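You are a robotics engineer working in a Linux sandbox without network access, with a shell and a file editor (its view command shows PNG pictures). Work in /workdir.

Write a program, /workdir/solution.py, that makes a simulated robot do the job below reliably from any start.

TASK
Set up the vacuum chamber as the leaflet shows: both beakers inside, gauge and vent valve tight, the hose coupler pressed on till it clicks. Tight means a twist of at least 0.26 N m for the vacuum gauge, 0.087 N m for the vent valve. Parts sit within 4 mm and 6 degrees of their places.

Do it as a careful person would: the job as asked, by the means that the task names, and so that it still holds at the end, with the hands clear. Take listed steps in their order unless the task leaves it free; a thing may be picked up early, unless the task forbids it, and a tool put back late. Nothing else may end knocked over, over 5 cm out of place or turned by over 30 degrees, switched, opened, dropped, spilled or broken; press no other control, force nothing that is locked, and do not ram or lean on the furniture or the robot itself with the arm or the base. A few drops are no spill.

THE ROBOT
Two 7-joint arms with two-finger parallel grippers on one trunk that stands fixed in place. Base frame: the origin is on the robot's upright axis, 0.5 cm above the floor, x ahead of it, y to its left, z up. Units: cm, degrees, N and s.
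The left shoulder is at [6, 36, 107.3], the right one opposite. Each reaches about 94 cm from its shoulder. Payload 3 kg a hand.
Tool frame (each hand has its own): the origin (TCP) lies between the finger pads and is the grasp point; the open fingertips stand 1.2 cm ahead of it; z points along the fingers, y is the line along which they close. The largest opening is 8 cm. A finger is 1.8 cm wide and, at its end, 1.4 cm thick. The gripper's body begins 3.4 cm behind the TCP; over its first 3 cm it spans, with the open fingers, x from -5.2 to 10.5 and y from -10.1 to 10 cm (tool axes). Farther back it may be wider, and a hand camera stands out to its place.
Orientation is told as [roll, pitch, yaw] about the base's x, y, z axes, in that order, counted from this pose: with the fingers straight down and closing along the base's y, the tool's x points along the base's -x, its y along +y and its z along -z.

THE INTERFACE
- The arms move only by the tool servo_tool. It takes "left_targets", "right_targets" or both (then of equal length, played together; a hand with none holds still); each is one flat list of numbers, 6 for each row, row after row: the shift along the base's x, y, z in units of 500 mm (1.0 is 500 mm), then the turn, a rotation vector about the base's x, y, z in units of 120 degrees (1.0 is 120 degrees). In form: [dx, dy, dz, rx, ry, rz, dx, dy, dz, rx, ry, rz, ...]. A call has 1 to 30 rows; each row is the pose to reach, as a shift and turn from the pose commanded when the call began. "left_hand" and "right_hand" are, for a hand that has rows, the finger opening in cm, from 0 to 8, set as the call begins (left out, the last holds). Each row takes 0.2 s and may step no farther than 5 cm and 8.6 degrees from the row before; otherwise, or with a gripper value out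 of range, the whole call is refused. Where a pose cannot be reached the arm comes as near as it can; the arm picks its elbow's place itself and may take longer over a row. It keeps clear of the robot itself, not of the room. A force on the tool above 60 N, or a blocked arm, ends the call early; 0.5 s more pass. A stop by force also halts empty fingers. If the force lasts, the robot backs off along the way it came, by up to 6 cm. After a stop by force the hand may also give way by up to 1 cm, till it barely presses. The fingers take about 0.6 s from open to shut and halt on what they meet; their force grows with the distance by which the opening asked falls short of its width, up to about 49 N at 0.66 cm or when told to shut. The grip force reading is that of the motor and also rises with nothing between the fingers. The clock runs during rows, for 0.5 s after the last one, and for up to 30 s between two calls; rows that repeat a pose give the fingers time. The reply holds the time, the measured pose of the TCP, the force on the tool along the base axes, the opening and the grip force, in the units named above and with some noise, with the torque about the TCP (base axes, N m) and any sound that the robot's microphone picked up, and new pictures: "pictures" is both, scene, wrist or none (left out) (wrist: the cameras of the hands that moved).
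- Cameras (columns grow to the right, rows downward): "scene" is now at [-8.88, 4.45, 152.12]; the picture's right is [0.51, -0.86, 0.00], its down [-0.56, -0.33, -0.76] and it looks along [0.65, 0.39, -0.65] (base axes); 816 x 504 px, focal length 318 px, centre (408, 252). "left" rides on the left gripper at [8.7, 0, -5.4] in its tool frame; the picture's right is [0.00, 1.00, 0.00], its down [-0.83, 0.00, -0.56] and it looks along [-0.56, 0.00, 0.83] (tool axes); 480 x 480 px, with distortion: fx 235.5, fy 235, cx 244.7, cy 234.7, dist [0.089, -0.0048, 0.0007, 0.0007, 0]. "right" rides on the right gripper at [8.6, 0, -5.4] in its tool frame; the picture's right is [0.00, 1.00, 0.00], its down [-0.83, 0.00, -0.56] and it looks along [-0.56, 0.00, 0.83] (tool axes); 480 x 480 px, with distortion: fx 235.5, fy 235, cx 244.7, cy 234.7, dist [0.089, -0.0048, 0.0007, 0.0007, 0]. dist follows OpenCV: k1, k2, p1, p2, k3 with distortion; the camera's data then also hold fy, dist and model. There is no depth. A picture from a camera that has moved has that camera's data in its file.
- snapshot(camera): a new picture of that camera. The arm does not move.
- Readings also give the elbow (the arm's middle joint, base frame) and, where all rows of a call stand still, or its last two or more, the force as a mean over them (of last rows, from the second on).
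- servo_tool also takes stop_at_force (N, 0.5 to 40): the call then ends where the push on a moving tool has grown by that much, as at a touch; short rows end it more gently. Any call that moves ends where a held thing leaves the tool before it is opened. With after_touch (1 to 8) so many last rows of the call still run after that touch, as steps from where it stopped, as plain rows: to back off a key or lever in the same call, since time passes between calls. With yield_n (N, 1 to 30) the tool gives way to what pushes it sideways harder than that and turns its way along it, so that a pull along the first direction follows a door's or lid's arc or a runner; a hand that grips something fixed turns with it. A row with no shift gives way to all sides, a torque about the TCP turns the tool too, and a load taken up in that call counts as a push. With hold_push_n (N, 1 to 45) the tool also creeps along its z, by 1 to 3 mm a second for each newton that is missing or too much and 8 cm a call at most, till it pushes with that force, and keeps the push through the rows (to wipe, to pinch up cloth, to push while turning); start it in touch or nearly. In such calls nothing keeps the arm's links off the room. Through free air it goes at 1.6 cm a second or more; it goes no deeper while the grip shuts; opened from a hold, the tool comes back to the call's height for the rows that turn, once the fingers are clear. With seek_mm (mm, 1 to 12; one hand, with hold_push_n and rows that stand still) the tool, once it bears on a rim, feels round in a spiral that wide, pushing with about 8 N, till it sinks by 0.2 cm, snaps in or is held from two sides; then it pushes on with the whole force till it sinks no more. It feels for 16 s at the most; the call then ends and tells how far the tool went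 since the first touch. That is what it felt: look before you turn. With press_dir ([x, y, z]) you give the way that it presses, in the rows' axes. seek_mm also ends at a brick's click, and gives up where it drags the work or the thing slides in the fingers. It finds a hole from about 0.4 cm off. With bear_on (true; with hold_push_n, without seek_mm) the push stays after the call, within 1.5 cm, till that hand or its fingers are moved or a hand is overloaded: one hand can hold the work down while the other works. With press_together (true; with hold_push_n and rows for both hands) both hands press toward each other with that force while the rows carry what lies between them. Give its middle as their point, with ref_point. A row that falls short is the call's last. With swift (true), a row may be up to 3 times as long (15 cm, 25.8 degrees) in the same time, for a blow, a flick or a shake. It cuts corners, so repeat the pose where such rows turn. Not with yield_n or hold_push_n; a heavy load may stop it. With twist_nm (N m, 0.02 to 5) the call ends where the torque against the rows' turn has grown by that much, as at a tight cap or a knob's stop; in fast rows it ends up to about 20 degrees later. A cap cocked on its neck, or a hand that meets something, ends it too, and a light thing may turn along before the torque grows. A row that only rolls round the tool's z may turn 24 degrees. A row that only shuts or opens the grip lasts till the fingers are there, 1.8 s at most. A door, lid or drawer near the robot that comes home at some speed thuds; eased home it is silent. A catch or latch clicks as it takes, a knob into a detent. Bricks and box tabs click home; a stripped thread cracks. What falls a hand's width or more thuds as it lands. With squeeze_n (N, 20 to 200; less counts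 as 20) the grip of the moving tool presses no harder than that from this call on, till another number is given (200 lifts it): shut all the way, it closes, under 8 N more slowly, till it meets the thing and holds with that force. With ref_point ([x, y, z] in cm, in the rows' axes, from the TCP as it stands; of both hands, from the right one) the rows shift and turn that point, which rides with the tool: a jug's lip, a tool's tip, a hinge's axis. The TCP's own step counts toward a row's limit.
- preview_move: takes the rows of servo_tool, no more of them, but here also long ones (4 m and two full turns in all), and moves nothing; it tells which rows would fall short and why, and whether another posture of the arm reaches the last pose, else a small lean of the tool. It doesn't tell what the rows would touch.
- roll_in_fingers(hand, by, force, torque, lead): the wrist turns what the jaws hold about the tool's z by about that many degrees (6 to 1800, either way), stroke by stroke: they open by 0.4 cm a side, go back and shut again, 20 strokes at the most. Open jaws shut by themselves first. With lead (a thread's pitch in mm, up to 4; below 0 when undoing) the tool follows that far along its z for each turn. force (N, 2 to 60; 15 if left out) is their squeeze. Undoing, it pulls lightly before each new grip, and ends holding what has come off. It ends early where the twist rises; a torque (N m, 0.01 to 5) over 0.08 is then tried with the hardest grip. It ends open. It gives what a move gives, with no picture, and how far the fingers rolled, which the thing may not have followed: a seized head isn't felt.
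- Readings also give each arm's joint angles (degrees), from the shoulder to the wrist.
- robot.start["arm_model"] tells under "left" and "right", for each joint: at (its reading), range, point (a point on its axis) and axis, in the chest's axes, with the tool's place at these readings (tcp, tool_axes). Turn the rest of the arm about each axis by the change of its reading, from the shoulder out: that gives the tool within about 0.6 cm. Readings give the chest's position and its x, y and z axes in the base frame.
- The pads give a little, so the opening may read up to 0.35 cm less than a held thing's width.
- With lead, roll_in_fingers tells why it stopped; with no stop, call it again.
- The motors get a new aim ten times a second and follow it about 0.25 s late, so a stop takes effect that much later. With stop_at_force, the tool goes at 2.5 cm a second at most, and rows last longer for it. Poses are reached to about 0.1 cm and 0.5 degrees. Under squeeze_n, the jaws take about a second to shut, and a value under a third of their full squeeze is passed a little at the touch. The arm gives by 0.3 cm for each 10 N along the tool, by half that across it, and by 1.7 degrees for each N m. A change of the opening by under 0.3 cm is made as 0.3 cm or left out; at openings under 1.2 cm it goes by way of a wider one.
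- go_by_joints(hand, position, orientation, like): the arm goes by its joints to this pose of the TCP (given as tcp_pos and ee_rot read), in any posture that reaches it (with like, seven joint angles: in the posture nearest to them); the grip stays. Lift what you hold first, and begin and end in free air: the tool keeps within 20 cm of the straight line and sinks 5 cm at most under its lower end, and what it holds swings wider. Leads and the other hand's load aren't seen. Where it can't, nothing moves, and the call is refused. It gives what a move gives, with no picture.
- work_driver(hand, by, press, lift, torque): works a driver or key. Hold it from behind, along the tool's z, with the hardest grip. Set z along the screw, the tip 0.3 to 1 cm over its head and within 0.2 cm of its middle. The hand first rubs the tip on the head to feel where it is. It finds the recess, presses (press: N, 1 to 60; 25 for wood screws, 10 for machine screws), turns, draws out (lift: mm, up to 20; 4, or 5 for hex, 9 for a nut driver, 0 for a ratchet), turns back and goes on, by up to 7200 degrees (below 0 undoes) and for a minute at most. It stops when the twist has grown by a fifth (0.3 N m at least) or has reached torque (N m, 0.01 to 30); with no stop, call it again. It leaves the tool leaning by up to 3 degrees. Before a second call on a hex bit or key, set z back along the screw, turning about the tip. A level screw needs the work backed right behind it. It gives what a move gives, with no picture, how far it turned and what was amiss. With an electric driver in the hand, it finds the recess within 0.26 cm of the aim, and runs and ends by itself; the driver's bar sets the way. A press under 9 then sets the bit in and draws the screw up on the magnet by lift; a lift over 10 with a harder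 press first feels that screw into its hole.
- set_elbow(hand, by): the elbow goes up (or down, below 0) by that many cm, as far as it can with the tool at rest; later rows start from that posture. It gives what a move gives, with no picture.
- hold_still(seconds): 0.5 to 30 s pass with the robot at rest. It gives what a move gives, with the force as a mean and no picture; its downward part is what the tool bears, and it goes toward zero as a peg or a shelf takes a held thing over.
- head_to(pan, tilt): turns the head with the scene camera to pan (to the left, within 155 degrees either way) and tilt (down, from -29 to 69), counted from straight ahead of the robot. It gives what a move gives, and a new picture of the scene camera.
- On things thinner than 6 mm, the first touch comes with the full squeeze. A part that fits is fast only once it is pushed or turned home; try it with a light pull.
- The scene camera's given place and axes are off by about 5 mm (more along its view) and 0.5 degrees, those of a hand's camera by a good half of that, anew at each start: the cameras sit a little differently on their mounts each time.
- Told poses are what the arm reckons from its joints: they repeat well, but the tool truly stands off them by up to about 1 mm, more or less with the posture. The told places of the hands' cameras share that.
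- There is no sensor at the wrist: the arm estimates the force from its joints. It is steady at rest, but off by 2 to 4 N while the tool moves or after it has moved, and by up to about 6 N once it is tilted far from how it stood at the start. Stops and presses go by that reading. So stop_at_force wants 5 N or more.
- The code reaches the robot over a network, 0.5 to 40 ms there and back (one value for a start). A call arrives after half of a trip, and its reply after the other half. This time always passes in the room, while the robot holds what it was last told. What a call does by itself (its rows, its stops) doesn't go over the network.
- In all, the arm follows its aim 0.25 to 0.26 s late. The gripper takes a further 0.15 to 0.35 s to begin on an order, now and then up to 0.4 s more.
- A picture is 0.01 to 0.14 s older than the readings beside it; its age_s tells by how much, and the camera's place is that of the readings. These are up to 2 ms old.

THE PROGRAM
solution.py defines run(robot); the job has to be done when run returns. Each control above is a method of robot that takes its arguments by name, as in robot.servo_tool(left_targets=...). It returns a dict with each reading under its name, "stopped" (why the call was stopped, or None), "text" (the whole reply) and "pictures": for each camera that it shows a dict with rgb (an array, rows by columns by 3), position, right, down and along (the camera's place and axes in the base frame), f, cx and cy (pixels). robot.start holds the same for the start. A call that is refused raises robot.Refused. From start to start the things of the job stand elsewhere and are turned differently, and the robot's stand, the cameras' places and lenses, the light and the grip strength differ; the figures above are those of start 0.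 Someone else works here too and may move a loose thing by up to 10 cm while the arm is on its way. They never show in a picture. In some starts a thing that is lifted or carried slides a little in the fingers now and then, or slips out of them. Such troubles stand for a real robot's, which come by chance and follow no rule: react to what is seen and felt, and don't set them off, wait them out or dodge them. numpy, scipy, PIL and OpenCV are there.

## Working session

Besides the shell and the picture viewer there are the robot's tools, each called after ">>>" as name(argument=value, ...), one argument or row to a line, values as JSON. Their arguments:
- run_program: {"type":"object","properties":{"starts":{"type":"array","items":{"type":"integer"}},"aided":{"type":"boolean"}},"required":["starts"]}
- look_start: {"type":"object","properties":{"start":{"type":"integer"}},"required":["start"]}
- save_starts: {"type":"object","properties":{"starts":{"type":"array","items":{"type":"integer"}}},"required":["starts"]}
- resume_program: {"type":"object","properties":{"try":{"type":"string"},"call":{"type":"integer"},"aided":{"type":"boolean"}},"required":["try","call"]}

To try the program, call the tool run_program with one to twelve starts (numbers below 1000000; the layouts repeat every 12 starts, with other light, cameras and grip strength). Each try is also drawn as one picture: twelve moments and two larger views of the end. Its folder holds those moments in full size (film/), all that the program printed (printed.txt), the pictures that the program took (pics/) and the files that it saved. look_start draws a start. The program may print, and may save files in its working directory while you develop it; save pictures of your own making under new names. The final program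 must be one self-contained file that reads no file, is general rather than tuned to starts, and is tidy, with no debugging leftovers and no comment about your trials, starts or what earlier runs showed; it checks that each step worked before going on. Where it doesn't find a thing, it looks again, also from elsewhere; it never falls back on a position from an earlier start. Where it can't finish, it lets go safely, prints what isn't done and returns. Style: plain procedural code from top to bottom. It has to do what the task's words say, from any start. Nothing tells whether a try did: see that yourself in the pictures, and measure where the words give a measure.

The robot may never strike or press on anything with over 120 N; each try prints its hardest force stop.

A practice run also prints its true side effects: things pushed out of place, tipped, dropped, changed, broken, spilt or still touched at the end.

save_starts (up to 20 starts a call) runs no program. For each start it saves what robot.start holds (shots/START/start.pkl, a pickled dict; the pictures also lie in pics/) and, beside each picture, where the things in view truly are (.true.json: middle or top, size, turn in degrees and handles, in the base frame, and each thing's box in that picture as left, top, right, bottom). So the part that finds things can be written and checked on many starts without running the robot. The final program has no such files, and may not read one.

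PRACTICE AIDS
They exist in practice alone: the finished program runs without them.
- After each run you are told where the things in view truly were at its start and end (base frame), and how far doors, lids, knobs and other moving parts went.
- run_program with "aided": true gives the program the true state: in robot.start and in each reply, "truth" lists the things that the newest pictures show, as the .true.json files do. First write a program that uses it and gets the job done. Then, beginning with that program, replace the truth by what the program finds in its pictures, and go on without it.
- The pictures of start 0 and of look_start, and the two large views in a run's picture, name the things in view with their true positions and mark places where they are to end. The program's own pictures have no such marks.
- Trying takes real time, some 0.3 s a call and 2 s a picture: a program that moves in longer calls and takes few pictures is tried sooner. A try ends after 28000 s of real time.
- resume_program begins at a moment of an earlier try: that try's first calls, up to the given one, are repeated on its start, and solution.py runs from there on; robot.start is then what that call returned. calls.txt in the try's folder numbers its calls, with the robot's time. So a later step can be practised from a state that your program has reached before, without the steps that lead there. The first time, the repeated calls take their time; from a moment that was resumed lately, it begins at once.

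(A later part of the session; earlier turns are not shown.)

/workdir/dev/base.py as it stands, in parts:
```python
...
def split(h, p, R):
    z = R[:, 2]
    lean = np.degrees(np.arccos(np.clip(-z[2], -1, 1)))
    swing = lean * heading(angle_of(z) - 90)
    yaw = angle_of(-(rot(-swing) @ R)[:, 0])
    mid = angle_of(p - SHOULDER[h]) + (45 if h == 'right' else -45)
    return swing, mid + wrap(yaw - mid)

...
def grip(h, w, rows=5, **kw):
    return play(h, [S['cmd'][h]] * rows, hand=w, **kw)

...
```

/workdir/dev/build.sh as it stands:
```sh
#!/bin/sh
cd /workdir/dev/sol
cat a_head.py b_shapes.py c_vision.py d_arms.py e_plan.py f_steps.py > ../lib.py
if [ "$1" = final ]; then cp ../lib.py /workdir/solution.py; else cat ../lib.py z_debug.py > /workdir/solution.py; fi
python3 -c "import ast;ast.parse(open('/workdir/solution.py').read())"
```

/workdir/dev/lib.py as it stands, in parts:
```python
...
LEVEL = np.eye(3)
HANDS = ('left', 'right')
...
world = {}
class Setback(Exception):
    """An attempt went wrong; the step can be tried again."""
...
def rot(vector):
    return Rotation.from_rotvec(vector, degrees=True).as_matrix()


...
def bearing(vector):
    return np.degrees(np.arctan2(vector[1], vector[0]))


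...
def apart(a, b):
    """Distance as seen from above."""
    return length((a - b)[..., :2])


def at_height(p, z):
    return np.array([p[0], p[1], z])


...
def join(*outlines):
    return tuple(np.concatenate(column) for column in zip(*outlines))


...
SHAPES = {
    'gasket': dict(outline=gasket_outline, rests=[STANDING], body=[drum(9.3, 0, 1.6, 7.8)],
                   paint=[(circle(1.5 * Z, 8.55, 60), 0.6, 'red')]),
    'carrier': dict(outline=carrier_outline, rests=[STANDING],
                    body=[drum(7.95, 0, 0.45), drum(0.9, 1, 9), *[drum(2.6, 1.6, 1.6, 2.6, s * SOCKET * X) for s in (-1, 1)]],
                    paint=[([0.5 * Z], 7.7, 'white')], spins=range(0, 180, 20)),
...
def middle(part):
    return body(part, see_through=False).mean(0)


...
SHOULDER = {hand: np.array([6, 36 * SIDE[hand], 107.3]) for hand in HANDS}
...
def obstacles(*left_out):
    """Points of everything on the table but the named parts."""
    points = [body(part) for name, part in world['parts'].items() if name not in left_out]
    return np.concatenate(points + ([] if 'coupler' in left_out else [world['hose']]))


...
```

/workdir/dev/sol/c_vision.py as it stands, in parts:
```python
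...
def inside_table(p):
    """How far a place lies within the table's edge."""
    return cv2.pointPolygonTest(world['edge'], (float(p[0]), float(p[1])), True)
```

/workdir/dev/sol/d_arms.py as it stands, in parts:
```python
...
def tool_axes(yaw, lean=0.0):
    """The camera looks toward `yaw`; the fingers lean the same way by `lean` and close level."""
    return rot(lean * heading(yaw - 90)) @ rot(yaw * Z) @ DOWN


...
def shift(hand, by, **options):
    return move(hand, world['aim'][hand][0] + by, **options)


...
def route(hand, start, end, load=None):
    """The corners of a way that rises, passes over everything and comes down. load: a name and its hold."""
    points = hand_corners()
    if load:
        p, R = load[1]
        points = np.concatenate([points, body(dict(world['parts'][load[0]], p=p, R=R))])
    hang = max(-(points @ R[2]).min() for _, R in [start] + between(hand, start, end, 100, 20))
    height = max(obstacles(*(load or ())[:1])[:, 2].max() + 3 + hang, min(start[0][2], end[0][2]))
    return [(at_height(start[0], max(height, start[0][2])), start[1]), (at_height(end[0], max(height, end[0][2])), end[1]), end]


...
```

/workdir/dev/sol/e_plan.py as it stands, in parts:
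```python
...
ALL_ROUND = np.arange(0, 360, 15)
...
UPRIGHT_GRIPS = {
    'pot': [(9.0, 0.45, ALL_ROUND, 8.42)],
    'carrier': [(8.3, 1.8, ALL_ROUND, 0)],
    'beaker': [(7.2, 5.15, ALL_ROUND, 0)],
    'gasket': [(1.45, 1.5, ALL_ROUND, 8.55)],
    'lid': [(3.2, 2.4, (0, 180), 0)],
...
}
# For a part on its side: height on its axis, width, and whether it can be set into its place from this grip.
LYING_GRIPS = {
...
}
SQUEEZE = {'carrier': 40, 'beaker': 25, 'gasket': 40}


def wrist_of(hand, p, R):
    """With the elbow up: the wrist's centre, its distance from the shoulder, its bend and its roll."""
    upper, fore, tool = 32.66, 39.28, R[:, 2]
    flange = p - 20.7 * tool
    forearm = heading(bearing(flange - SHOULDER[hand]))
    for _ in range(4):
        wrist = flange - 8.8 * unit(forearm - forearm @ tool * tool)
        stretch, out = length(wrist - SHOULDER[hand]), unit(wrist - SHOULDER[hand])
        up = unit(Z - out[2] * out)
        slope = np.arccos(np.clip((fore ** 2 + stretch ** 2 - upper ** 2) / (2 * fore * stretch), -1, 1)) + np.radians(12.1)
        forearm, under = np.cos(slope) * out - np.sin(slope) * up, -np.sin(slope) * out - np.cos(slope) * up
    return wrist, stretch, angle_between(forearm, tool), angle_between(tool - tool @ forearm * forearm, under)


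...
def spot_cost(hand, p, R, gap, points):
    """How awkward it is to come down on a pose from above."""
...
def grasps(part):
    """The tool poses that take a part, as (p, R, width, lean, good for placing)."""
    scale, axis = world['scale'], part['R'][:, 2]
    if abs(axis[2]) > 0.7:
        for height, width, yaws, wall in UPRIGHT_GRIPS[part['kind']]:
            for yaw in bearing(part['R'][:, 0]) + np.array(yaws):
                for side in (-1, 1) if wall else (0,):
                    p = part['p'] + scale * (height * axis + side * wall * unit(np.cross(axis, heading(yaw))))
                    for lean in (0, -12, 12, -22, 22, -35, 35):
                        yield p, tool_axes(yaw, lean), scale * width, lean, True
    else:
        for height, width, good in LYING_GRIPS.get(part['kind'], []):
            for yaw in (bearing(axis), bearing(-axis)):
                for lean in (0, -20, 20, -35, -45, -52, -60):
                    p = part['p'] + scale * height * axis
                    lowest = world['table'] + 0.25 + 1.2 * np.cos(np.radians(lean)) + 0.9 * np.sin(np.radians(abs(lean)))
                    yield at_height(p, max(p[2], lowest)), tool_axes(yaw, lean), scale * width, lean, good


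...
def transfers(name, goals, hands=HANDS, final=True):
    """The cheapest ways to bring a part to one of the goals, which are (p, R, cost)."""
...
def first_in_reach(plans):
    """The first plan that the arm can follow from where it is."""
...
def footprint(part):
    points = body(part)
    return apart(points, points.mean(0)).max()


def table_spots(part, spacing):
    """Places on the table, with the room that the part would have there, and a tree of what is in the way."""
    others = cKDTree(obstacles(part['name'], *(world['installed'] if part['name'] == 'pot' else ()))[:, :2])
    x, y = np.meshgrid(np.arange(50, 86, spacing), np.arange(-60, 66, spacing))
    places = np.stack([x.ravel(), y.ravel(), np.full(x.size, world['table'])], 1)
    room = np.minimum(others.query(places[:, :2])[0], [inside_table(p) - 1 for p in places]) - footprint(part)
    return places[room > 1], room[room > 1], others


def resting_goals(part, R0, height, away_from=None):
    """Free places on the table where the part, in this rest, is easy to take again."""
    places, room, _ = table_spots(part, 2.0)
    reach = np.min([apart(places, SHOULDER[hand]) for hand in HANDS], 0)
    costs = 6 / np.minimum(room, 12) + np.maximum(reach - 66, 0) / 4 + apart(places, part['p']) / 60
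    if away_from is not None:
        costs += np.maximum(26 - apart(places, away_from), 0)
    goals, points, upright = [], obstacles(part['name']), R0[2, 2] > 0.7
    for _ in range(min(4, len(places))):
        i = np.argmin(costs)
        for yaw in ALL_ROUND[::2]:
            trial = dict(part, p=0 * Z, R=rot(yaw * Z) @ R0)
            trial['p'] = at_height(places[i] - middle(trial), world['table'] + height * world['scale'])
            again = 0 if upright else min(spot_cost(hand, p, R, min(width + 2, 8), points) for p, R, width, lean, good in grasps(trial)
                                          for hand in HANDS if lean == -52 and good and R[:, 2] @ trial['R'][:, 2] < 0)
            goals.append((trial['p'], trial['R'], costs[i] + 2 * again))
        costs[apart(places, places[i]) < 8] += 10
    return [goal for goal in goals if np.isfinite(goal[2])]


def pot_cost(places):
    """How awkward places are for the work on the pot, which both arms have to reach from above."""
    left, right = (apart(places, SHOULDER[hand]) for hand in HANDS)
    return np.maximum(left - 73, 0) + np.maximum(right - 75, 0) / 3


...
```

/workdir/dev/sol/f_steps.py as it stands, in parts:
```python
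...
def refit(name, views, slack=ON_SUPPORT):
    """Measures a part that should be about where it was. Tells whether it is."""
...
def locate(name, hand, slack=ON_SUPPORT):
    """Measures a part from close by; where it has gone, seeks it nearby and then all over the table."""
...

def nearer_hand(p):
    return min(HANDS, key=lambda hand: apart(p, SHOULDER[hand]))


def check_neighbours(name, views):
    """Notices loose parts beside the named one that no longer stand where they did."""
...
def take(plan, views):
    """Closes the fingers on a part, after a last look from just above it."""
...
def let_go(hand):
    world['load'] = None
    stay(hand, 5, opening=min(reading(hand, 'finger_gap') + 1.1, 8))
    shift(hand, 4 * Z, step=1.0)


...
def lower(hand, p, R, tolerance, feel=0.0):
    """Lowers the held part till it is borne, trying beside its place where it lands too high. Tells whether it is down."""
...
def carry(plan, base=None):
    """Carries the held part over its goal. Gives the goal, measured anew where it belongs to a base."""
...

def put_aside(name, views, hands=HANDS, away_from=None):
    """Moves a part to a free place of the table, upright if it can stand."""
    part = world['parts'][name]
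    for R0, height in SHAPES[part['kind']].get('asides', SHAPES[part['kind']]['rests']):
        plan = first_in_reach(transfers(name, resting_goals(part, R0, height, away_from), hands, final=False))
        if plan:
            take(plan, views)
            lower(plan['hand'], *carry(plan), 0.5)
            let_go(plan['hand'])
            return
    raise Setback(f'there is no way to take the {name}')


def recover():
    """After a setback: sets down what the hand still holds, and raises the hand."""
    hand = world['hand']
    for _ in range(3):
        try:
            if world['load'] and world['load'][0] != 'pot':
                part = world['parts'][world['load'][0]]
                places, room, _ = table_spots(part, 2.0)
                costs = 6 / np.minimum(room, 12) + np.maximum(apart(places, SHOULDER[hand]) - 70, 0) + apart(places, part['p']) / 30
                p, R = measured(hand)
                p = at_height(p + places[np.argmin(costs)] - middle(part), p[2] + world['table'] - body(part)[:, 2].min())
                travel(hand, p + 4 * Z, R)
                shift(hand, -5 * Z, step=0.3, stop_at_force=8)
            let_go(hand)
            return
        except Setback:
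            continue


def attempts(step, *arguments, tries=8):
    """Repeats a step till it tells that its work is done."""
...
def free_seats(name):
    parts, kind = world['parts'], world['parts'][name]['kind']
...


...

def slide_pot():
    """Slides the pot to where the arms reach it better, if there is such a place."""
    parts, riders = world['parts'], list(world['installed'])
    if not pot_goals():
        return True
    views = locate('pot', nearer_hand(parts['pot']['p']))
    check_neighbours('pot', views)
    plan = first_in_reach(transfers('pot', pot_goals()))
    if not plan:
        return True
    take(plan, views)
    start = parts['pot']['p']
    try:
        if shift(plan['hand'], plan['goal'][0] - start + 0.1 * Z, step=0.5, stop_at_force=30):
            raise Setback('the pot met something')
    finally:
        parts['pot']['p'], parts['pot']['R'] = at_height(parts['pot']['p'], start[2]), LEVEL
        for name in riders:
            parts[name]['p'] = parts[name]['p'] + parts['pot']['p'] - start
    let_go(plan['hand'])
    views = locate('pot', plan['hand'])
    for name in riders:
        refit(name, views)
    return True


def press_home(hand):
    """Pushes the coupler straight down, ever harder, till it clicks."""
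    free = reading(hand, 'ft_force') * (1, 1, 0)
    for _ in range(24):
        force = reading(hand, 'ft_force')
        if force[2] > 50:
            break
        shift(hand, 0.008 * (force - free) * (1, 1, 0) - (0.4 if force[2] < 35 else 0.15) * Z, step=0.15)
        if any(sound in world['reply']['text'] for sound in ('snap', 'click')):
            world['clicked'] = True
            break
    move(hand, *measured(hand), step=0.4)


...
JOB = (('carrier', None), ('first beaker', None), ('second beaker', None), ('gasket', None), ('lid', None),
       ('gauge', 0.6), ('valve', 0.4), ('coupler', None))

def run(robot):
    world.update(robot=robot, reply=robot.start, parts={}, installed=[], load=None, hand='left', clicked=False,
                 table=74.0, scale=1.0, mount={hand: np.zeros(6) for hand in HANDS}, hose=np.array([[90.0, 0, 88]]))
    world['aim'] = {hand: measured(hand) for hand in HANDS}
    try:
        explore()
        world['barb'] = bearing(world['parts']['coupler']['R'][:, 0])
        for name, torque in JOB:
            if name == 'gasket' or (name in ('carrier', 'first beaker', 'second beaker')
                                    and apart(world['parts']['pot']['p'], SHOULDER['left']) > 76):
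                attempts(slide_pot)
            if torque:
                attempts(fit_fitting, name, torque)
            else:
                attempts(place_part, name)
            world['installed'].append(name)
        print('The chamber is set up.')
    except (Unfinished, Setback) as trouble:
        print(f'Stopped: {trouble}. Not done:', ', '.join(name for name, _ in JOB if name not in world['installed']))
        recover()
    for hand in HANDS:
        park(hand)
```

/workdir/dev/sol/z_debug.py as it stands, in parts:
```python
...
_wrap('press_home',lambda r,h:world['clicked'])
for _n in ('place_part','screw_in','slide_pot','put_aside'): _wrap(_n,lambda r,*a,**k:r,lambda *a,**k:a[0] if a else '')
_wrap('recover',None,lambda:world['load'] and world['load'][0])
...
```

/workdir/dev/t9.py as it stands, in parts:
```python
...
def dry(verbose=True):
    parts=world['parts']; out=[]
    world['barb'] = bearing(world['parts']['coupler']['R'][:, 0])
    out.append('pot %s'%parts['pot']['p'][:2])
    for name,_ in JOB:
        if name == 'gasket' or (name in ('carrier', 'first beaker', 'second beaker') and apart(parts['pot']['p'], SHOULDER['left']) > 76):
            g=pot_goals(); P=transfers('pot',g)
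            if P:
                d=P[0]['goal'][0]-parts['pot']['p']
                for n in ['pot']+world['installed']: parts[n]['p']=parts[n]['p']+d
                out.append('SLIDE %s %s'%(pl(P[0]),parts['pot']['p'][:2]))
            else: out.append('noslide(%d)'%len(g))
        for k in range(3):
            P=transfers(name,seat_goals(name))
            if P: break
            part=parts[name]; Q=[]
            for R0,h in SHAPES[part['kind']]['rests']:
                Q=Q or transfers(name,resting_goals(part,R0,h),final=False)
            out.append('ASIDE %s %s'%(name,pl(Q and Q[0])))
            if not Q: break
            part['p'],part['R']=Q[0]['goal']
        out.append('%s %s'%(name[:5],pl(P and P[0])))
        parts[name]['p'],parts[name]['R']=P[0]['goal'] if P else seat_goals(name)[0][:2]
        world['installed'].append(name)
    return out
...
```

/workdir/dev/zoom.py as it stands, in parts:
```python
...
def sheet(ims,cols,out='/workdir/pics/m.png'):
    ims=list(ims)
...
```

```bash
cd /workdir/dev; python3 - <<'E'
s=open('sol/e_plan.py').read()
old=s[s.index("# For a part on its side"):s.index("SQUEEZE =")]
new='''# For a part on its side: height on its axis, width, yaws against that axis, whether it can be stood up from this grip.
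LYING_GRIPS = {
    'beaker': [(6.6, 5.05, (0, 180), True)],
    'gauge': [(4.8, 5.0, (0, 180), True), (4.8, 5.0, (-45, -22, 22, 45, 135, 158, 202, 225), False),
              (1.4, 1.7, (0, 180), False)],
    'valve': [(4.0, 3.0, (0, 180), True), (2.4, 4.8, (90, 270), False), (1.6, 1.5, (0, 180), False)],
    'coupler': [(1.2, 2.1, (0, 180), True)],
}
'''
s=s.replace(old,new)
s=s.replace("""        for height, width, good in LYING_GRIPS.get(part['kind'], []):
            for yaw in (bearing(axis), bearing(-axis)):
                for lean in (0, -20, 20, -35, -45, -52, -60):""","""        for height, width, yaws, good in LYING_GRIPS.get(part['kind'], []):
            for yaw in bearing(axis) + np.array(yaws):
                for lean in (0, -20, 20, -35, -45, -52, -60):""")
old=s[s.index("def resting_goals("):s.index("def pot_cost(")]
new='''def resting_goals(part, R0, height, next_hands, away_from=None):
    """Free places on the table where the part, in this rest, is easy for one of the next hands to take again."""
    places, room, _ = table_spots(part, 2.0)
    reach = np.min([apart(places, SHOULDER[hand]) for hand in next_hands], 0)
    costs = 6 / np.minimum(room, 12) + np.maximum(reach - 66, 0) / 4 + apart(places, part['p']) / 60
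    costs += np.maximum(apart(places, SHOULDER[nearer_hand(part['p'])]) - 76, 0)
    if away_from is not None:
        costs += np.maximum(26 - apart(places, away_from), 0)
    goals, points = [], obstacles(part['name'])
    for _ in range(min(4, len(places))):
        i = np.argmin(costs)
        for yaw in ALL_ROUND[::2]:
            trial = dict(part, p=0 * Z, R=rot(yaw * Z) @ R0)
            trial['p'] = at_height(places[i] - middle(trial), world['table'] + height * world['scale'])
            again = [spot_cost(hand, p, R, min(width + 2, 8), points) for p, R, width, lean, good in grasps(trial)
                     for hand in next_hands if lean == -45 and good and R[:, 2] @ trial['R'][:, 2] < 0]
            goals.append((trial['p'], trial['R'], costs[i] + 2 * min(again, default=0)))
        costs[apart(places, places[i]) < 8] += 10
    return [goal for goal in goals if np.isfinite(goal[2])]


'''
s=s.replace(old,new)
s=s.replace('''def wrist_of(''','''def nearer_hand(p):
    return min(HANDS, key=lambda hand: apart(p, SHOULDER[hand]))


def wrist_of(''')
open('sol/e_plan.py','w').write(s)
s=open('sol/f_steps.py').read()
s=s.replace('''def nearer_hand(p):
    return min(HANDS, key=lambda hand: apart(p, SHOULDER[hand]))


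''','')
open('sol/f_steps.py','w').write(s)
s=open('t9.py').read()
s=s.replace("resting_goals(part,R0,h)","resting_goals(part,R0,h,[h for h in HANDS if apart(parts['pot']['p'],SHOULDER[h])<77 and (name!='valve' or h=='left')] or HANDS)")
open('t9.py','w').write(s)
E
./build.sh; python3 t9.py | sed 's/| carri.*| lid/| lid/'
```

```text
0 pot [79. 37.] | lid l y-72 l0>y-90 l0 1.1/1.5 | gauge l y-133 l45>y-119 l45 2.7/3.4 | ASIDE valve l y-41 l0>y60 l0 0.7/3.7 | valve l y-120 l35>y-89 l54 1.3/2.0 | coupl r y25 l11>y25 l11 2.5/4.9 8s
1 pot [88.  8.] | SLIDE l y-105 l0>y-105 l0 1.3/15.8 [82. 17.] | lid r y96 l0>y90 l0 0.6/1.4 | ASIDE gauge r y65 l19>y90 l19 1.3/5.4 | gauge r y-90 l45>y-15 l45 2.2/3.1 | ASIDE valve r y79 l0>y60 l0 1.1/6.2 | valve l y-120 l45>y-90 l44 1.8/2.4 | coupl r y163 l0>y118 l0 1.2/2.5 10s
2 pot [87.  6.] | SLIDE l y-104 l0>y-104 l0 1.4/11.4 [78.  8.] | lid r y100 l0>y90 l0 0.6/1.5 | ASIDE gauge r y146 l0>y75 l0 2.3/7.7 | gauge l y-149 l45>y-120 l45 1.7/2.5 | valve r y-100 l34>y-30 l55 2.2/4.8 | coupl r y37 l0>y52 l0 0.8/2.4 9s
3 pot [86.  4.] | SLIDE l y-104 l0>y-104 l0 1.3/10.6 [77.  9.] | lid r y98 l0>y89 l0 0.6/1.1 | ASIDE gauge r y19 l0>y104 l0 2.2/5.6 | gauge r y149 l45>y120 l45 2.1/2.9 | ASIDE valve r y-65 l19>y29 l19 2.5/8.1 | valve l y-149 l35>y-89 l55 1.4/2.0 | coupl r y31 l0>y61 l0 0.8/2.5 8s
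4 pot [83. 19.] | SLIDE l y-89 l0>y-89 l0 0.7/13.2 [81. 15.] | lid r y99 l0>y90 l0 0.6/1.2 | ASIDE gauge r y24 l0>y149 l0 3.5/7.3 | gauge r y150 l45>y120 l45 2.0/3.0 | ASIDE valve r y-78 l34>y89 l34 2.7/9.4 | valve l y-180 l34>y-90 l55 1.9/2.6 | coupl r y163 l0>y118 l0 1.2/2.5 10s
5 pot [86.  2.] | SLIDE l y-105 l0>y-105 l0 1.7/14.6 [79.  3.] | lid r y87 l0>y89 l0 0.6/0.9 | gauge r y57 l45>y119 l45 1.8/2.7 | ASIDE valve r y16 l0>y59 l0 1.9/6.1 | valve l y-120 l35>y-90 l54 1.4/2.1 | coupl r y152 l0>y122 l0 1.1/2.2 8s
6 pot [86. -1.] | SLIDE r y119 l0>y119 l0 1.8/19.9 [83. -2.] | lid l y-88 l0>y-89 l0 0.7/1.0 | ASIDE gauge r y-25 l0>y74 l0 5.5/10.2 | gauge l y-149 l45>y-105 l44 1.7/2.5 | valve r y53 l34>y-15 l54 2.0/4.2 | coupl r y158 l0>y128 l0 1.2/3.7 23s
7 pot [84. 12.] | SLIDE l y-90 l0>y-90 l0 0.6/11.5 [78.  4.] | lid r y95 l0>y89 l0 0.6/0.9 | ASIDE gauge r y-65 l19>y90 l19 1.6/5.4 | gauge r y-90 l45>y-15 l45 2.1/3.0 | ASIDE valve r y64 l19>y0 l19 2.6/9.0 | valve l y-180 l34>y-89 l55 1.7/2.4 | coupl r y159 l0>y114 l0 1.2/2.5 10s
8 pot [85. 28.] | SLIDE l y-45 l0>y-45 l0 0.6/12.1 [80. 22.] | lid l y-84 l0>y-90 l0 1.5/1.8 | ASIDE gauge r y94 l0>y59 l0 2.2/5.5 | gauge l y-120 l45>y-120 l44 1.7/2.4 | valve l y-151 l35>y-89 l54 1.4/2.0 | coupl r y162 l21>y87 l22 2.6/4.5 10s
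9 pot [85. -2.] | SLIDE r y120 l0>y120 l0 1.1/10.1 [75.  0.] | lid r y85 l0>y90 l0 1.0/1.2 | ASIDE gauge r y76 l19>y0 l19 2.2/5.0 | gauge l y-180 l45>y-120 l45 2.0/2.7 | valve r y-95 l34>y-30 l55 1.7/3.6 | coupl r y147 l0>y117 l0 1.8/2.8 9s
10 pot [79. 33.] | lid l y-77 l0>y-89 l0 1.2/1.5 | ASIDE gauge l y-69 l19>y-120 l19 1.3/4.7 | gauge l y59 l45>y-60 l44 1.8/2.6 | ASIDE valve r y81 l19>y-60 l19 2.8/7.8 | valve l y-149 l35>y-89 l55 1.4/2.0 | coupl r y32 l11>y47 l11 2.4/4.2 7s
11 pot [86.  9.] | SLIDE l y-104 l0>y-104 l0 0.6/8.4 [76. 14.] | lid l y-85 l0>y-90 l0 1.0/1.2 | ASIDE gauge r y99 l19>y164 l19 2.4/7.5 | gauge l y-149 l45>y-120 l45 1.7/2.5 | ASIDE valve r y-46 l0>y59 l0 2.1/5.3 | valve l y-120 l35>y-90 l54 1.3/2.0 | coupl r y28 l0>y58 l0 0.8/3.5 7s
```

```bash
cd /workdir/dev; python3 - <<'E'
s=open('sol/e_plan.py').read()
old=s[s.index("def table_spots("):s.index("def resting_goals(")]
new='''def table_spots(part, spacing, *left_out):
    """Places on the table, with the room that the part would have there, and a tree of what is in the way."""
    others = cKDTree(obstacles(part['name'], *left_out)[:, :2])
    x, y = np.meshgrid(np.arange(50, 86, spacing), np.arange(-60, 66, spacing))
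    places = np.stack([x.ravel(), y.ravel(), np.full(x.size, world['table'])], 1)
    room = np.minimum(others.query(places[:, :2])[0], [inside_table(p) - 1 for p in places]) - footprint(part)
    return places[room > 1], room[room > 1], others


'''
s=s.replace(old,new)
old=s[s.index("def pot_cost("):]
new='''def pot_cost(places, hands=HANDS):
    """How awkward places are for these arms, which have to reach the pot from above."""
    left, right = (apart(places, SHOULDER[hand]) for hand in HANDS)
    return np.maximum(left - 73, 0) + ('right' in hands) * np.maximum(right - 75, 0) / 3


def pot_goals(*left_out):
    """The best places to which the pot could be slid in a straight line, were the named parts not there."""
    pot = world['parts']['pot']
    places, room, others = table_spots(pot, 1.0, *world['installed'], *left_out)
    costs = pot_cost(places) + 4 / np.minimum(room, 6) + apart(places, pot['p']) / 20
    least = min(others.query(pot['p'][:2])[0], footprint(pot) + 0.8)
    for share in np.linspace(0.15, 0.9, 12):
        costs[others.query((pot['p'] + share * (places - pot['p']))[:, :2])[0] < least] = np.inf
    order = [i for i in np.argsort(costs)[:12] if np.isfinite(costs[i]) and pot_cost(places[i]) < pot_cost(pot['p']) - 1]
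    return [(at_height(places[i], pot['p'][2]), pot['R'], costs[i]) for i in order]


'''
s=s.replace(old,new)
open('sol/e_plan.py','w').write(s)

s=open('sol/d_arms.py').read()
s=s.replace("height = max(obstacles(*(load or ())[:1])[:, 2].max() + 3 + hang, min(start[0][2], end[0][2]))","top = obstacles(*(load or ())[:1])[:, 2].max(initial=world['table'] + 12)\n    height = max(top + 3 + hang, min(start[0][2], end[0][2]))")
open('sol/d_arms.py','w').write(s)

s=open('sol/f_steps.py').read()
s=s.replace("hose=np.array([[90.0, 0, 88]])","hose=np.empty((0, 3))")
old=s[s.index("def put_aside("):s.index("def recover(")]
new='''def put_aside(name, views, away_from=None):
    """Moves a part to a free place of the table from where it can be brought to its seat."""
    part = world['parts'][name]
    for R0, height in SHAPES[part['kind']]['rests']:
        plan = first_in_reach(transfers(name, resting_goals(part, R0, height, placing_hands(name), away_from), final=False))
        if plan:
            take(plan, views)
            lower(plan['hand'], *carry(plan), 0.5)
            let_go(plan['hand'])
            return
    raise Setback(f'there is no way to take the {name}')


'''
s=s.replace(old,new)
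old=s[s.index("def slide_pot("):s.index("def press_home(")]
new='''def placing_hands(name):
    """The hands that are best placed to set the part into its seat."""
    kind, points = world['parts'][name]['kind'], obstacles(name)
    p, lean = free_seats(name)[0] + UPRIGHT_GRIPS[kind][0][0] * Z, 45 * (kind in ('gauge', 'valve'))
    costs = {hand: min(spot_cost(hand, p, tool_axes(yaw, lean), 4, points) for yaw in ALL_ROUND) for hand in HANDS}
    return [hand for hand in HANDS if costs[hand] <= min(costs.values()) + 1]


def slide_pot():
    parts, riders = world['parts'], list(world['installed'])
    views = locate('pot', nearer_hand(parts['pot']['p']))
    check_neighbours('pot', views)
    plan = first_in_reach(transfers('pot', pot_goals()))
    if not plan:
        raise Setback('there is no way to slide the pot')
    take(plan, views)
    start = parts['pot']['p']
    try:
        if shift(plan['hand'], at_height(plan['goal'][0] - start, 0.1), step=0.5, stop_at_force=30):
            raise Setback('the pot met something')
    finally:
        parts['pot']['p'], parts['pot']['R'] = at_height(parts['pot']['p'], start[2]), LEVEL
        for name in riders:
            parts[name]['p'] = parts[name]['p'] + parts['pot']['p'] - start
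    let_go(plan['hand'])
    views = locate('pot', plan['hand'])
    for name in riders:
        refit(name, views)


def bring_pot_near(hands, easy, bearable):
    """One round of bringing the pot within the hands' reach, or of clearing its way. Tells whether it is near enough."""
    parts = world['parts']

    def attainable(*left_out):
        goals = pot_goals(*left_out)
        return goals[0][0] if goals else parts['pot']['p']

    now, best = pot_cost(parts['pot']['p'], hands), pot_cost(attainable(), hands)
    if now <= easy or now <= min(bearable, best + 2):
        return True
    if best <= bearable:
        slide_pot()
    else:
        loose = [name for name, _ in JOB[:-1] if name not in world['installed']]
        name = min(loose, key=lambda name: pot_cost(attainable(name), hands) + footprint(parts[name]) / 4)
        put_aside(name, locate(name, nearer_hand(parts[name]['p'])), (attainable(name) * 2 + parts['pot']['p']) / 3)
    return False


'''
s=s.replace(old,new)
s=s.replace("""            if name == 'gasket' or (name in ('carrier', 'first beaker', 'second beaker')
                                    and apart(world['parts']['pot']['p'], SHOULDER['left']) > 76):
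                attempts(slide_pot)
""","""            if name in POT_REACH:
                attempts(bring_pot_near, *POT_REACH[name])
""")
s=s.replace("""

def run(robot):""","""
# Before these steps: the hands that have to reach the pot, and the pot_cost that is easy and that is bearable.
POT_REACH = {'carrier': (['left'], 7, 14), 'first beaker': (['left'], 4, 5), 'gasket': (HANDS, 2, 6)}


def run(robot):""")
open('sol/f_steps.py','w').write(s)
s=open('sol/z_debug.py').read()
s=s.replace("'slide_pot','put_aside')","'slide_pot','put_aside','bring_pot_near')")
open('sol/z_debug.py','w').write(s)
E
./build.sh
```

```text
(no output)
```

>>> run_program(
  starts=[7],
  aided=true,
)

```text
start 7: the program did not end by itself; ended at 12942 s after 2542 calls; force stops 0; side effects: dg gauge is still touched; picture: runs/017_start7/film.png
truly, at the start (base frame, cm): vacuum pot middle [84.3, 12.4, 79.6], turned 1.0 degrees; cup carrier middle [62.2, 13.6, 78.8], turned 163.0 degrees; silicone beaker middle [82.9, 27.6, 78.3], turned -54.0 degrees; silicone beaker middle [81.4, 48.7, 78.3], turned -37.0 degrees; rim gasket middle [62.6, 40.1, 75.1], turned -77.0 degrees; chamber lid middle [67.0, -13.6, 77.3], turned -84.0 degrees; vacuum gauge middle [71.3, -47.6, 75.4], turned -154.0 degrees; vent valve middle [63.1, -32.9, 75.8], turned 66.0 degrees; hose coupler middle [71.8, -39.8, 78.3], turned -89.0 degrees; fittings holder middle [71.1, -33.0, 76.1], turned -89.0 degrees; leaflet middle [105.9, 27.6, 88.1], turned -88.0 degrees; vacuum hose middle [96.5, -25.4, 75.6]
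truly, at the end (base frame, cm): vacuum pot middle [66.5, 8.7, 79.6], turned 5.0 degrees; cup carrier middle [66.6, 8.6, 79.3], turned 85.0 degrees; silicone beaker middle [67.1, 13.2, 79.3], turned -26.0 degrees; silicone beaker middle [66.3, 4.1, 79.3], turned -38.0 degrees; rim gasket middle [66.4, 8.7, 84.6], turned -86.0 degrees; chamber lid middle [66.3, 8.8, 87.8], turned -58.0 degrees; vacuum gauge middle [66.3, 8.8, 91.5], turned 90.0 degrees; vent valve middle [63.1, -32.9, 75.8], turned 66.0 degrees; hose coupler middle [71.8, -39.8, 78.3], turned -89.0 degrees; leaflet middle [105.9, 27.6, 88.1], turned -88.0 degrees
Trying again: stopped in row 6 (right hand): the held thing left the tool; the commanded pose is now the measured one
```

```bash
cd /workdir; ls runs/017_start7 runs/017_start7/film; ls runs/017_start7/pics | wc -l; cut -c1-170 runs/017_start7/calls.txt | awk 'NR>=395 && NR<=470' | cut -c1-150; tail -3 runs/017_start7/calls.txt
```

```text
runs/017_start7:
calls.txt
film
film.png
pics
printed.txt
solution.py

runs/017_start7/film:
00_0s.png
01_181s.png
02_680s.png
03_1293s.png
04_2441s.png
05_3343s.png
06_4569s.png
07_6240s.png
08_8512s.png
09_9935s.png
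10_11602s.png
11_12942s.png
160
395 1203.7 s servo_tool
396 1205.4 s servo_tool
397 1215.3 s servo_tool
398 1225.7 s servo_tool
399 1232.0 s servo_tool
400 1238.9 s servo_tool
401 1247.8 s servo_tool
402 1254.4 s servo_tool
403 1255.3 s servo_tool
404 1263.4 s servo_tool
405 1264.4 s servo_tool
406 1265.1 s servo_tool
407 1265.8 s servo_tool
408 1266.5 s servo_tool
409 1267.5 s servo_tool
410 1273.8 s servo_tool
411 1281.9 s servo_tool
412 1282.8 s servo_tool
413 1283.5 s servo_tool
414 1284.2 s servo_tool
415 1285.0 s servo_tool
416 1285.9 s servo_tool
417 1292.6 s servo_tool
418 1300.4 s servo_tool
419 1306.9 s servo_tool
420 1313.8 s servo_tool
421 1315.8 s servo_tool
422 1322.1 s servo_tool
423 1328.4 s servo_tool
424 1333.5 s servo_tool
425 1334.4 s servo_tool
426 1335.1 s servo_tool
427 1335.9 s servo_tool
428 1336.6 s servo_tool
429 1337.5 s servo_tool
430 1343.9 s servo_tool
431 1350.4 s servo_tool
432 1356.9 s servo_tool
433 1363.5 s servo_tool
434 1367.2 s servo_tool
435 1374.7 s servo_tool
436 1383.0 s servo_tool
437 1392.2 s servo_tool
438 1399.1 s servo_tool
439 1405.6 s servo_tool
440 1412.6 s servo_tool
441 1413.5 s servo_tool
442 1420.2 s servo_tool
443 1427.4 s servo_tool
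444 1433.7 s servo_tool
445 1440.0 s servo_tool
446 1447.0 s servo_tool
447 1453.5 s servo_tool
448 1460.8 s servo_tool
449 1465.6 s servo_tool
450 1473.9 s servo_tool
451 1482.2 s servo_tool
452 1488.6 s servo_tool
453 1495.9 s servo_tool
454 1502.8 s servo_tool
455 1511.8 s servo_tool
456 1512.7 s servo_tool
457 1519.0 s servo_tool
458 1525.3 s servo_tool
459 1532.9 s servo_tool
460 1539.2 s servo_tool
461 1546.2 s servo_tool
462 1552.7 s servo_tool
463 1562.0 s servo_tool
464 1567.3 s servo_tool
465 1573.7 s servo_tool
466 1582.0 s servo_tool
467 1590.3 s servo_tool
468 1598.9 s servo_tool
469 1605.4 s servo_tool
470 1612.7 s servo_tool
2540 12928.8 s servo_tool
2541 12935.2 s servo_tool
2542 12941.7 s servo_tool
```

View /workdir/runs/017_start7/film.png

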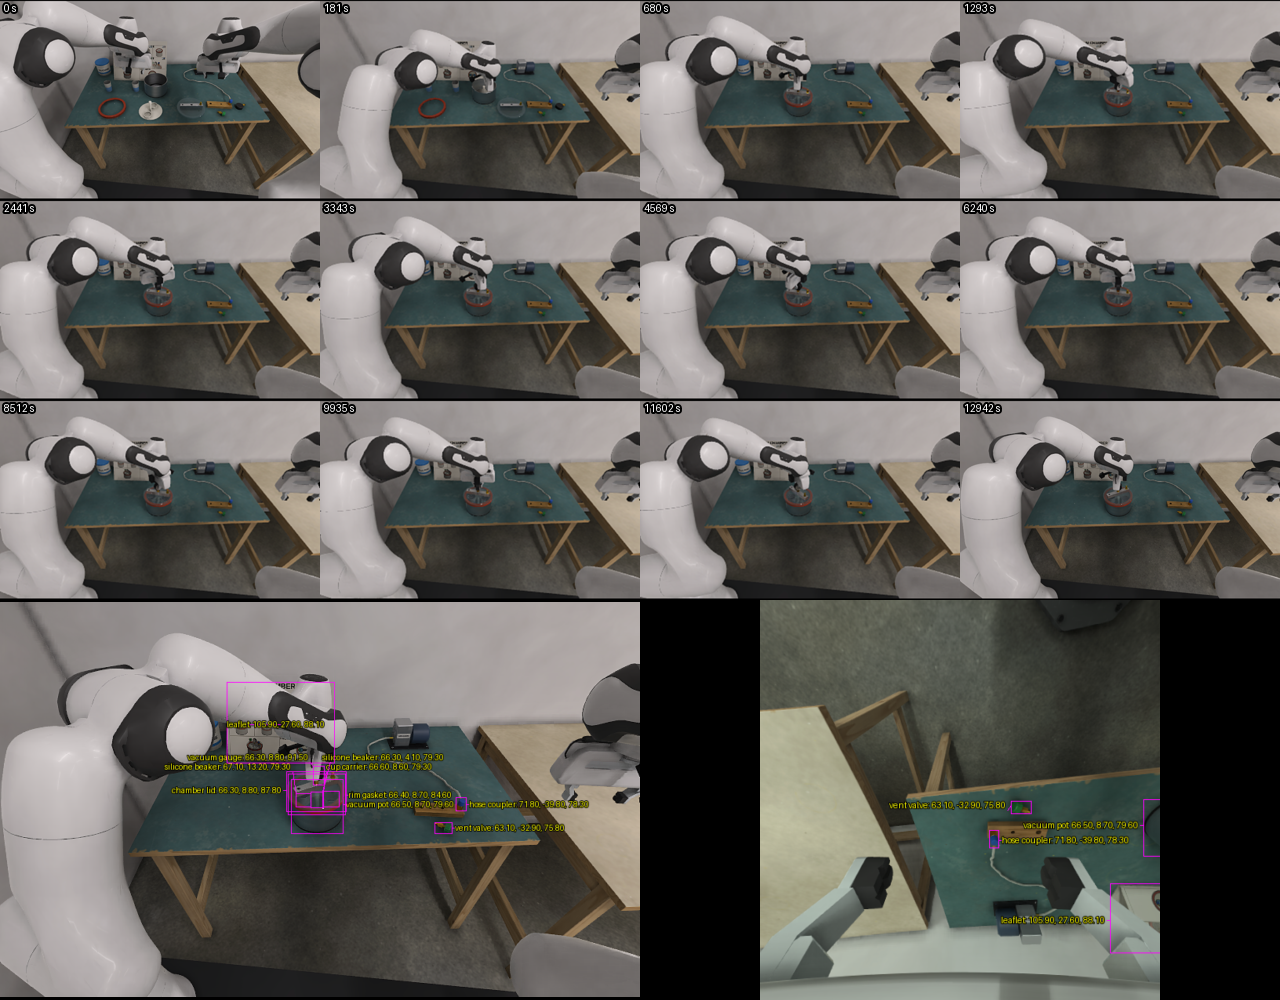

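```bash
cd /workdir; ls runs/017_start7/pics | grep png | tr '\n' ' '; python3 - <<'E'
import re
L=[l.split() for l in open('/workdir/runs/017_start7/calls.txt') if l[0].isdigit()]
print(open('/workdir/runs/017_start7/calls.txt').readline())
t=[float(l[1]) for l in L]
print(' '.join('%s:%.1f'%(L[i][0],t[i]-t[i-1]) for i in range(225,400)))
print(t[225],t[280])
E
ls -la --time-style=full-iso runs/017_start7/pics | awk '{print $7,$9}' | grep png | awk 'NR%6==1'; cat runs/017_start7/pics/$(ls runs/017_start7/pics | grep json | tail -1) | head -c 600
```

```text
000_left.png 000_right.png 000_scene.png 003_left.png 006_left.png 009_left.png 011_left.png 014_left.png 017_left.png 021_left.png 025_right.png 028_right.png 030_right.png 033_right.png 036_right.png 038_right.png 043_right.png 047_left.png 050_left.png 055_left.png 065_left.png 068_left.png 070_left.png 073_left.png 077_left.png 084_left.png 088_left.png 098_left.png 101_left.png 103_left.png 105_left.png 110_left.png 119_left.png 122_left.png 124_left.png 126_left.png 131_left.png 137_left.png 141_left.png 151_left.png 153_left.png 156_left.png 158_left.png 162_left.png 169_left.png 173_left.png 183_left.png 185_left.png 187_left.png 189_left.png 194_left.png 200_left.png 203_left.png 213_left.png 215_left.png 218_right.png 220_right.png 225_right.png 233_right.png 236_right.png 238_right.png 240_right.png 244_right.png 250_right.png 253_right.png 261_right.png 264_right.png 266_right.png 268_right.png 272_right.png 280_right.png 290_right.png 292_right.png 296_right.png 303_right.png 306_right.png 324_right.png 326_right.png 329_left.png 331_left.png 1 2.5 s servo_tool

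226:3.8 227:0.9 228:0.6 229:4.3 230:6.9 231:1.0 232:2.7 233:2.6 234:1.5 235:4.5 236:3.4 237:7.7 238:1.0 239:1.1 240:0.7 241:3.8 242:1.0 243:2.7 244:1.5 245:4.2 246:0.8 247:0.9 248:3.8 249:0.9 250:0.3 251:2.7 252:6.8 253:0.9 254:2.7 255:2.8 256:1.5 257:4.5 258:2.4 259:0.9 260:1.5 261:1.2 262:1.0 263:0.7 264:0.8 265:1.5 266:3.3 267:0.9 268:1.1 269:0.8 270:2.6 271:1.0 272:1.1 273:0.7 274:3.3 275:1.0 276:2.5 277:1.6 278:2.5 279:0.9 280:3.8 281:0.9 282:4.4 283:3.9 284:0.9 285:3.8 286:0.9 287:2.2 288:1.1 289:2.7 290:3.2 291:0.9 292:6.3 293:7.8 294:8.1 295:6.5 296:1.0 297:6.7 298:6.7 299:6.4 300:8.8 301:0.9 302:0.7 303:0.8 304:0.7 305:0.9 306:9.9 307:7.8 308:6.5 309:7.7 310:1.0 311:7.5 312:6.3 313:6.8 314:6.7 315:6.5 316:8.6 317:6.9 318:3.7 319:7.2 320:7.9 321:7.9 322:6.6 323:7.3 324:6.9 325:1.0 326:7.5 327:6.3 328:6.3 329:6.8 330:8.1 331:7.4 332:6.5 333:3.9 334:6.3 335:6.4 336:6.3 337:7.8 338:6.5 339:7.3 340:1.0 341:6.8 342:6.3 343:6.3 344:6.4 345:10.1 346:8.9 347:6.6 348:4.3 349:6.7 350:6.3 351:6.4 352:6.5 353:7.4 354:7.3 355:0.9 356:2.2 357:1.0 358:0.7 359:0.7 360:0.8 361:0.9 362:6.3 363:6.4 364:6.3 365:6.5 366:6.6 367:6.5 368:0.9 369:6.4 370:9.9 371:6.3 372:6.4 373:6.5 374:6.5 375:6.5 376:4.8 377:7.9 378:9.5 379:6.4 380:6.5 381:7.8 382:6.5 383:0.9 384:6.4 385:6.7 386:5.6 387:0.9 388:0.7 389:0.8 390:0.7 391:0.9 392:6.4 393:10.9 394:6.5 395:6.6 396:1.7 397:9.9 398:10.4 399:6.3 400:6.9
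478.7 597.4
00:00:00.000000000 000_left.png
00:00:00.000000000 011_left.png
00:00:00.000000000 030_right.png
00:00:00.000000000 050_left.png
00:00:00.000000000 077_left.png
00:00:00.000000000 105_left.png
00:00:00.000000000 131_left.png
00:00:00.000000000 158_left.png
00:00:00.000000000 187_left.png
00:00:00.000000000 215_left.png
00:00:00.000000000 238_right.png
00:00:00.000000000 264_right.png
00:00:00.000000000 292_right.png
00:00:00.000000000 329_left.png
{"position": [64.84, 17.3, 112.34], "right": [0.982, 0.1887, -0.0017], "down": [0.1573, -0.8131, 0.5604], "along": [0.1043, -0.5506, -0.8283], "f": 235.5, "cx": 244.7, "cy": 234.7, "fy": 235.0, "dist": [0.089, -0.0048, 0.0007, 0.0007, 0], "model": "radial", "age_s": 0.126}
```

```bash
cd /workdir/dev; python3 - <<'E'
import cv2,glob,numpy as np
from zoom import sheet
F=sorted(glob.glob('../runs/017_start7/pics/*.png'))
F=[f for f in F if int(f.split('/')[-1][:3])>=185]
ims=[]
for f in F:
    im=cv2.resize(cv2.imread(f),(270,270),interpolation=cv2.INTER_AREA); im=(255*(im/255.)**.7).astype(np.uint8); cv2.putText(im,f.split('/')[-1][:5],(3,14),0,.5,(0,255,255)); ims.append(im)
sheet(ims,6)
E
```

```text
(no output)
```

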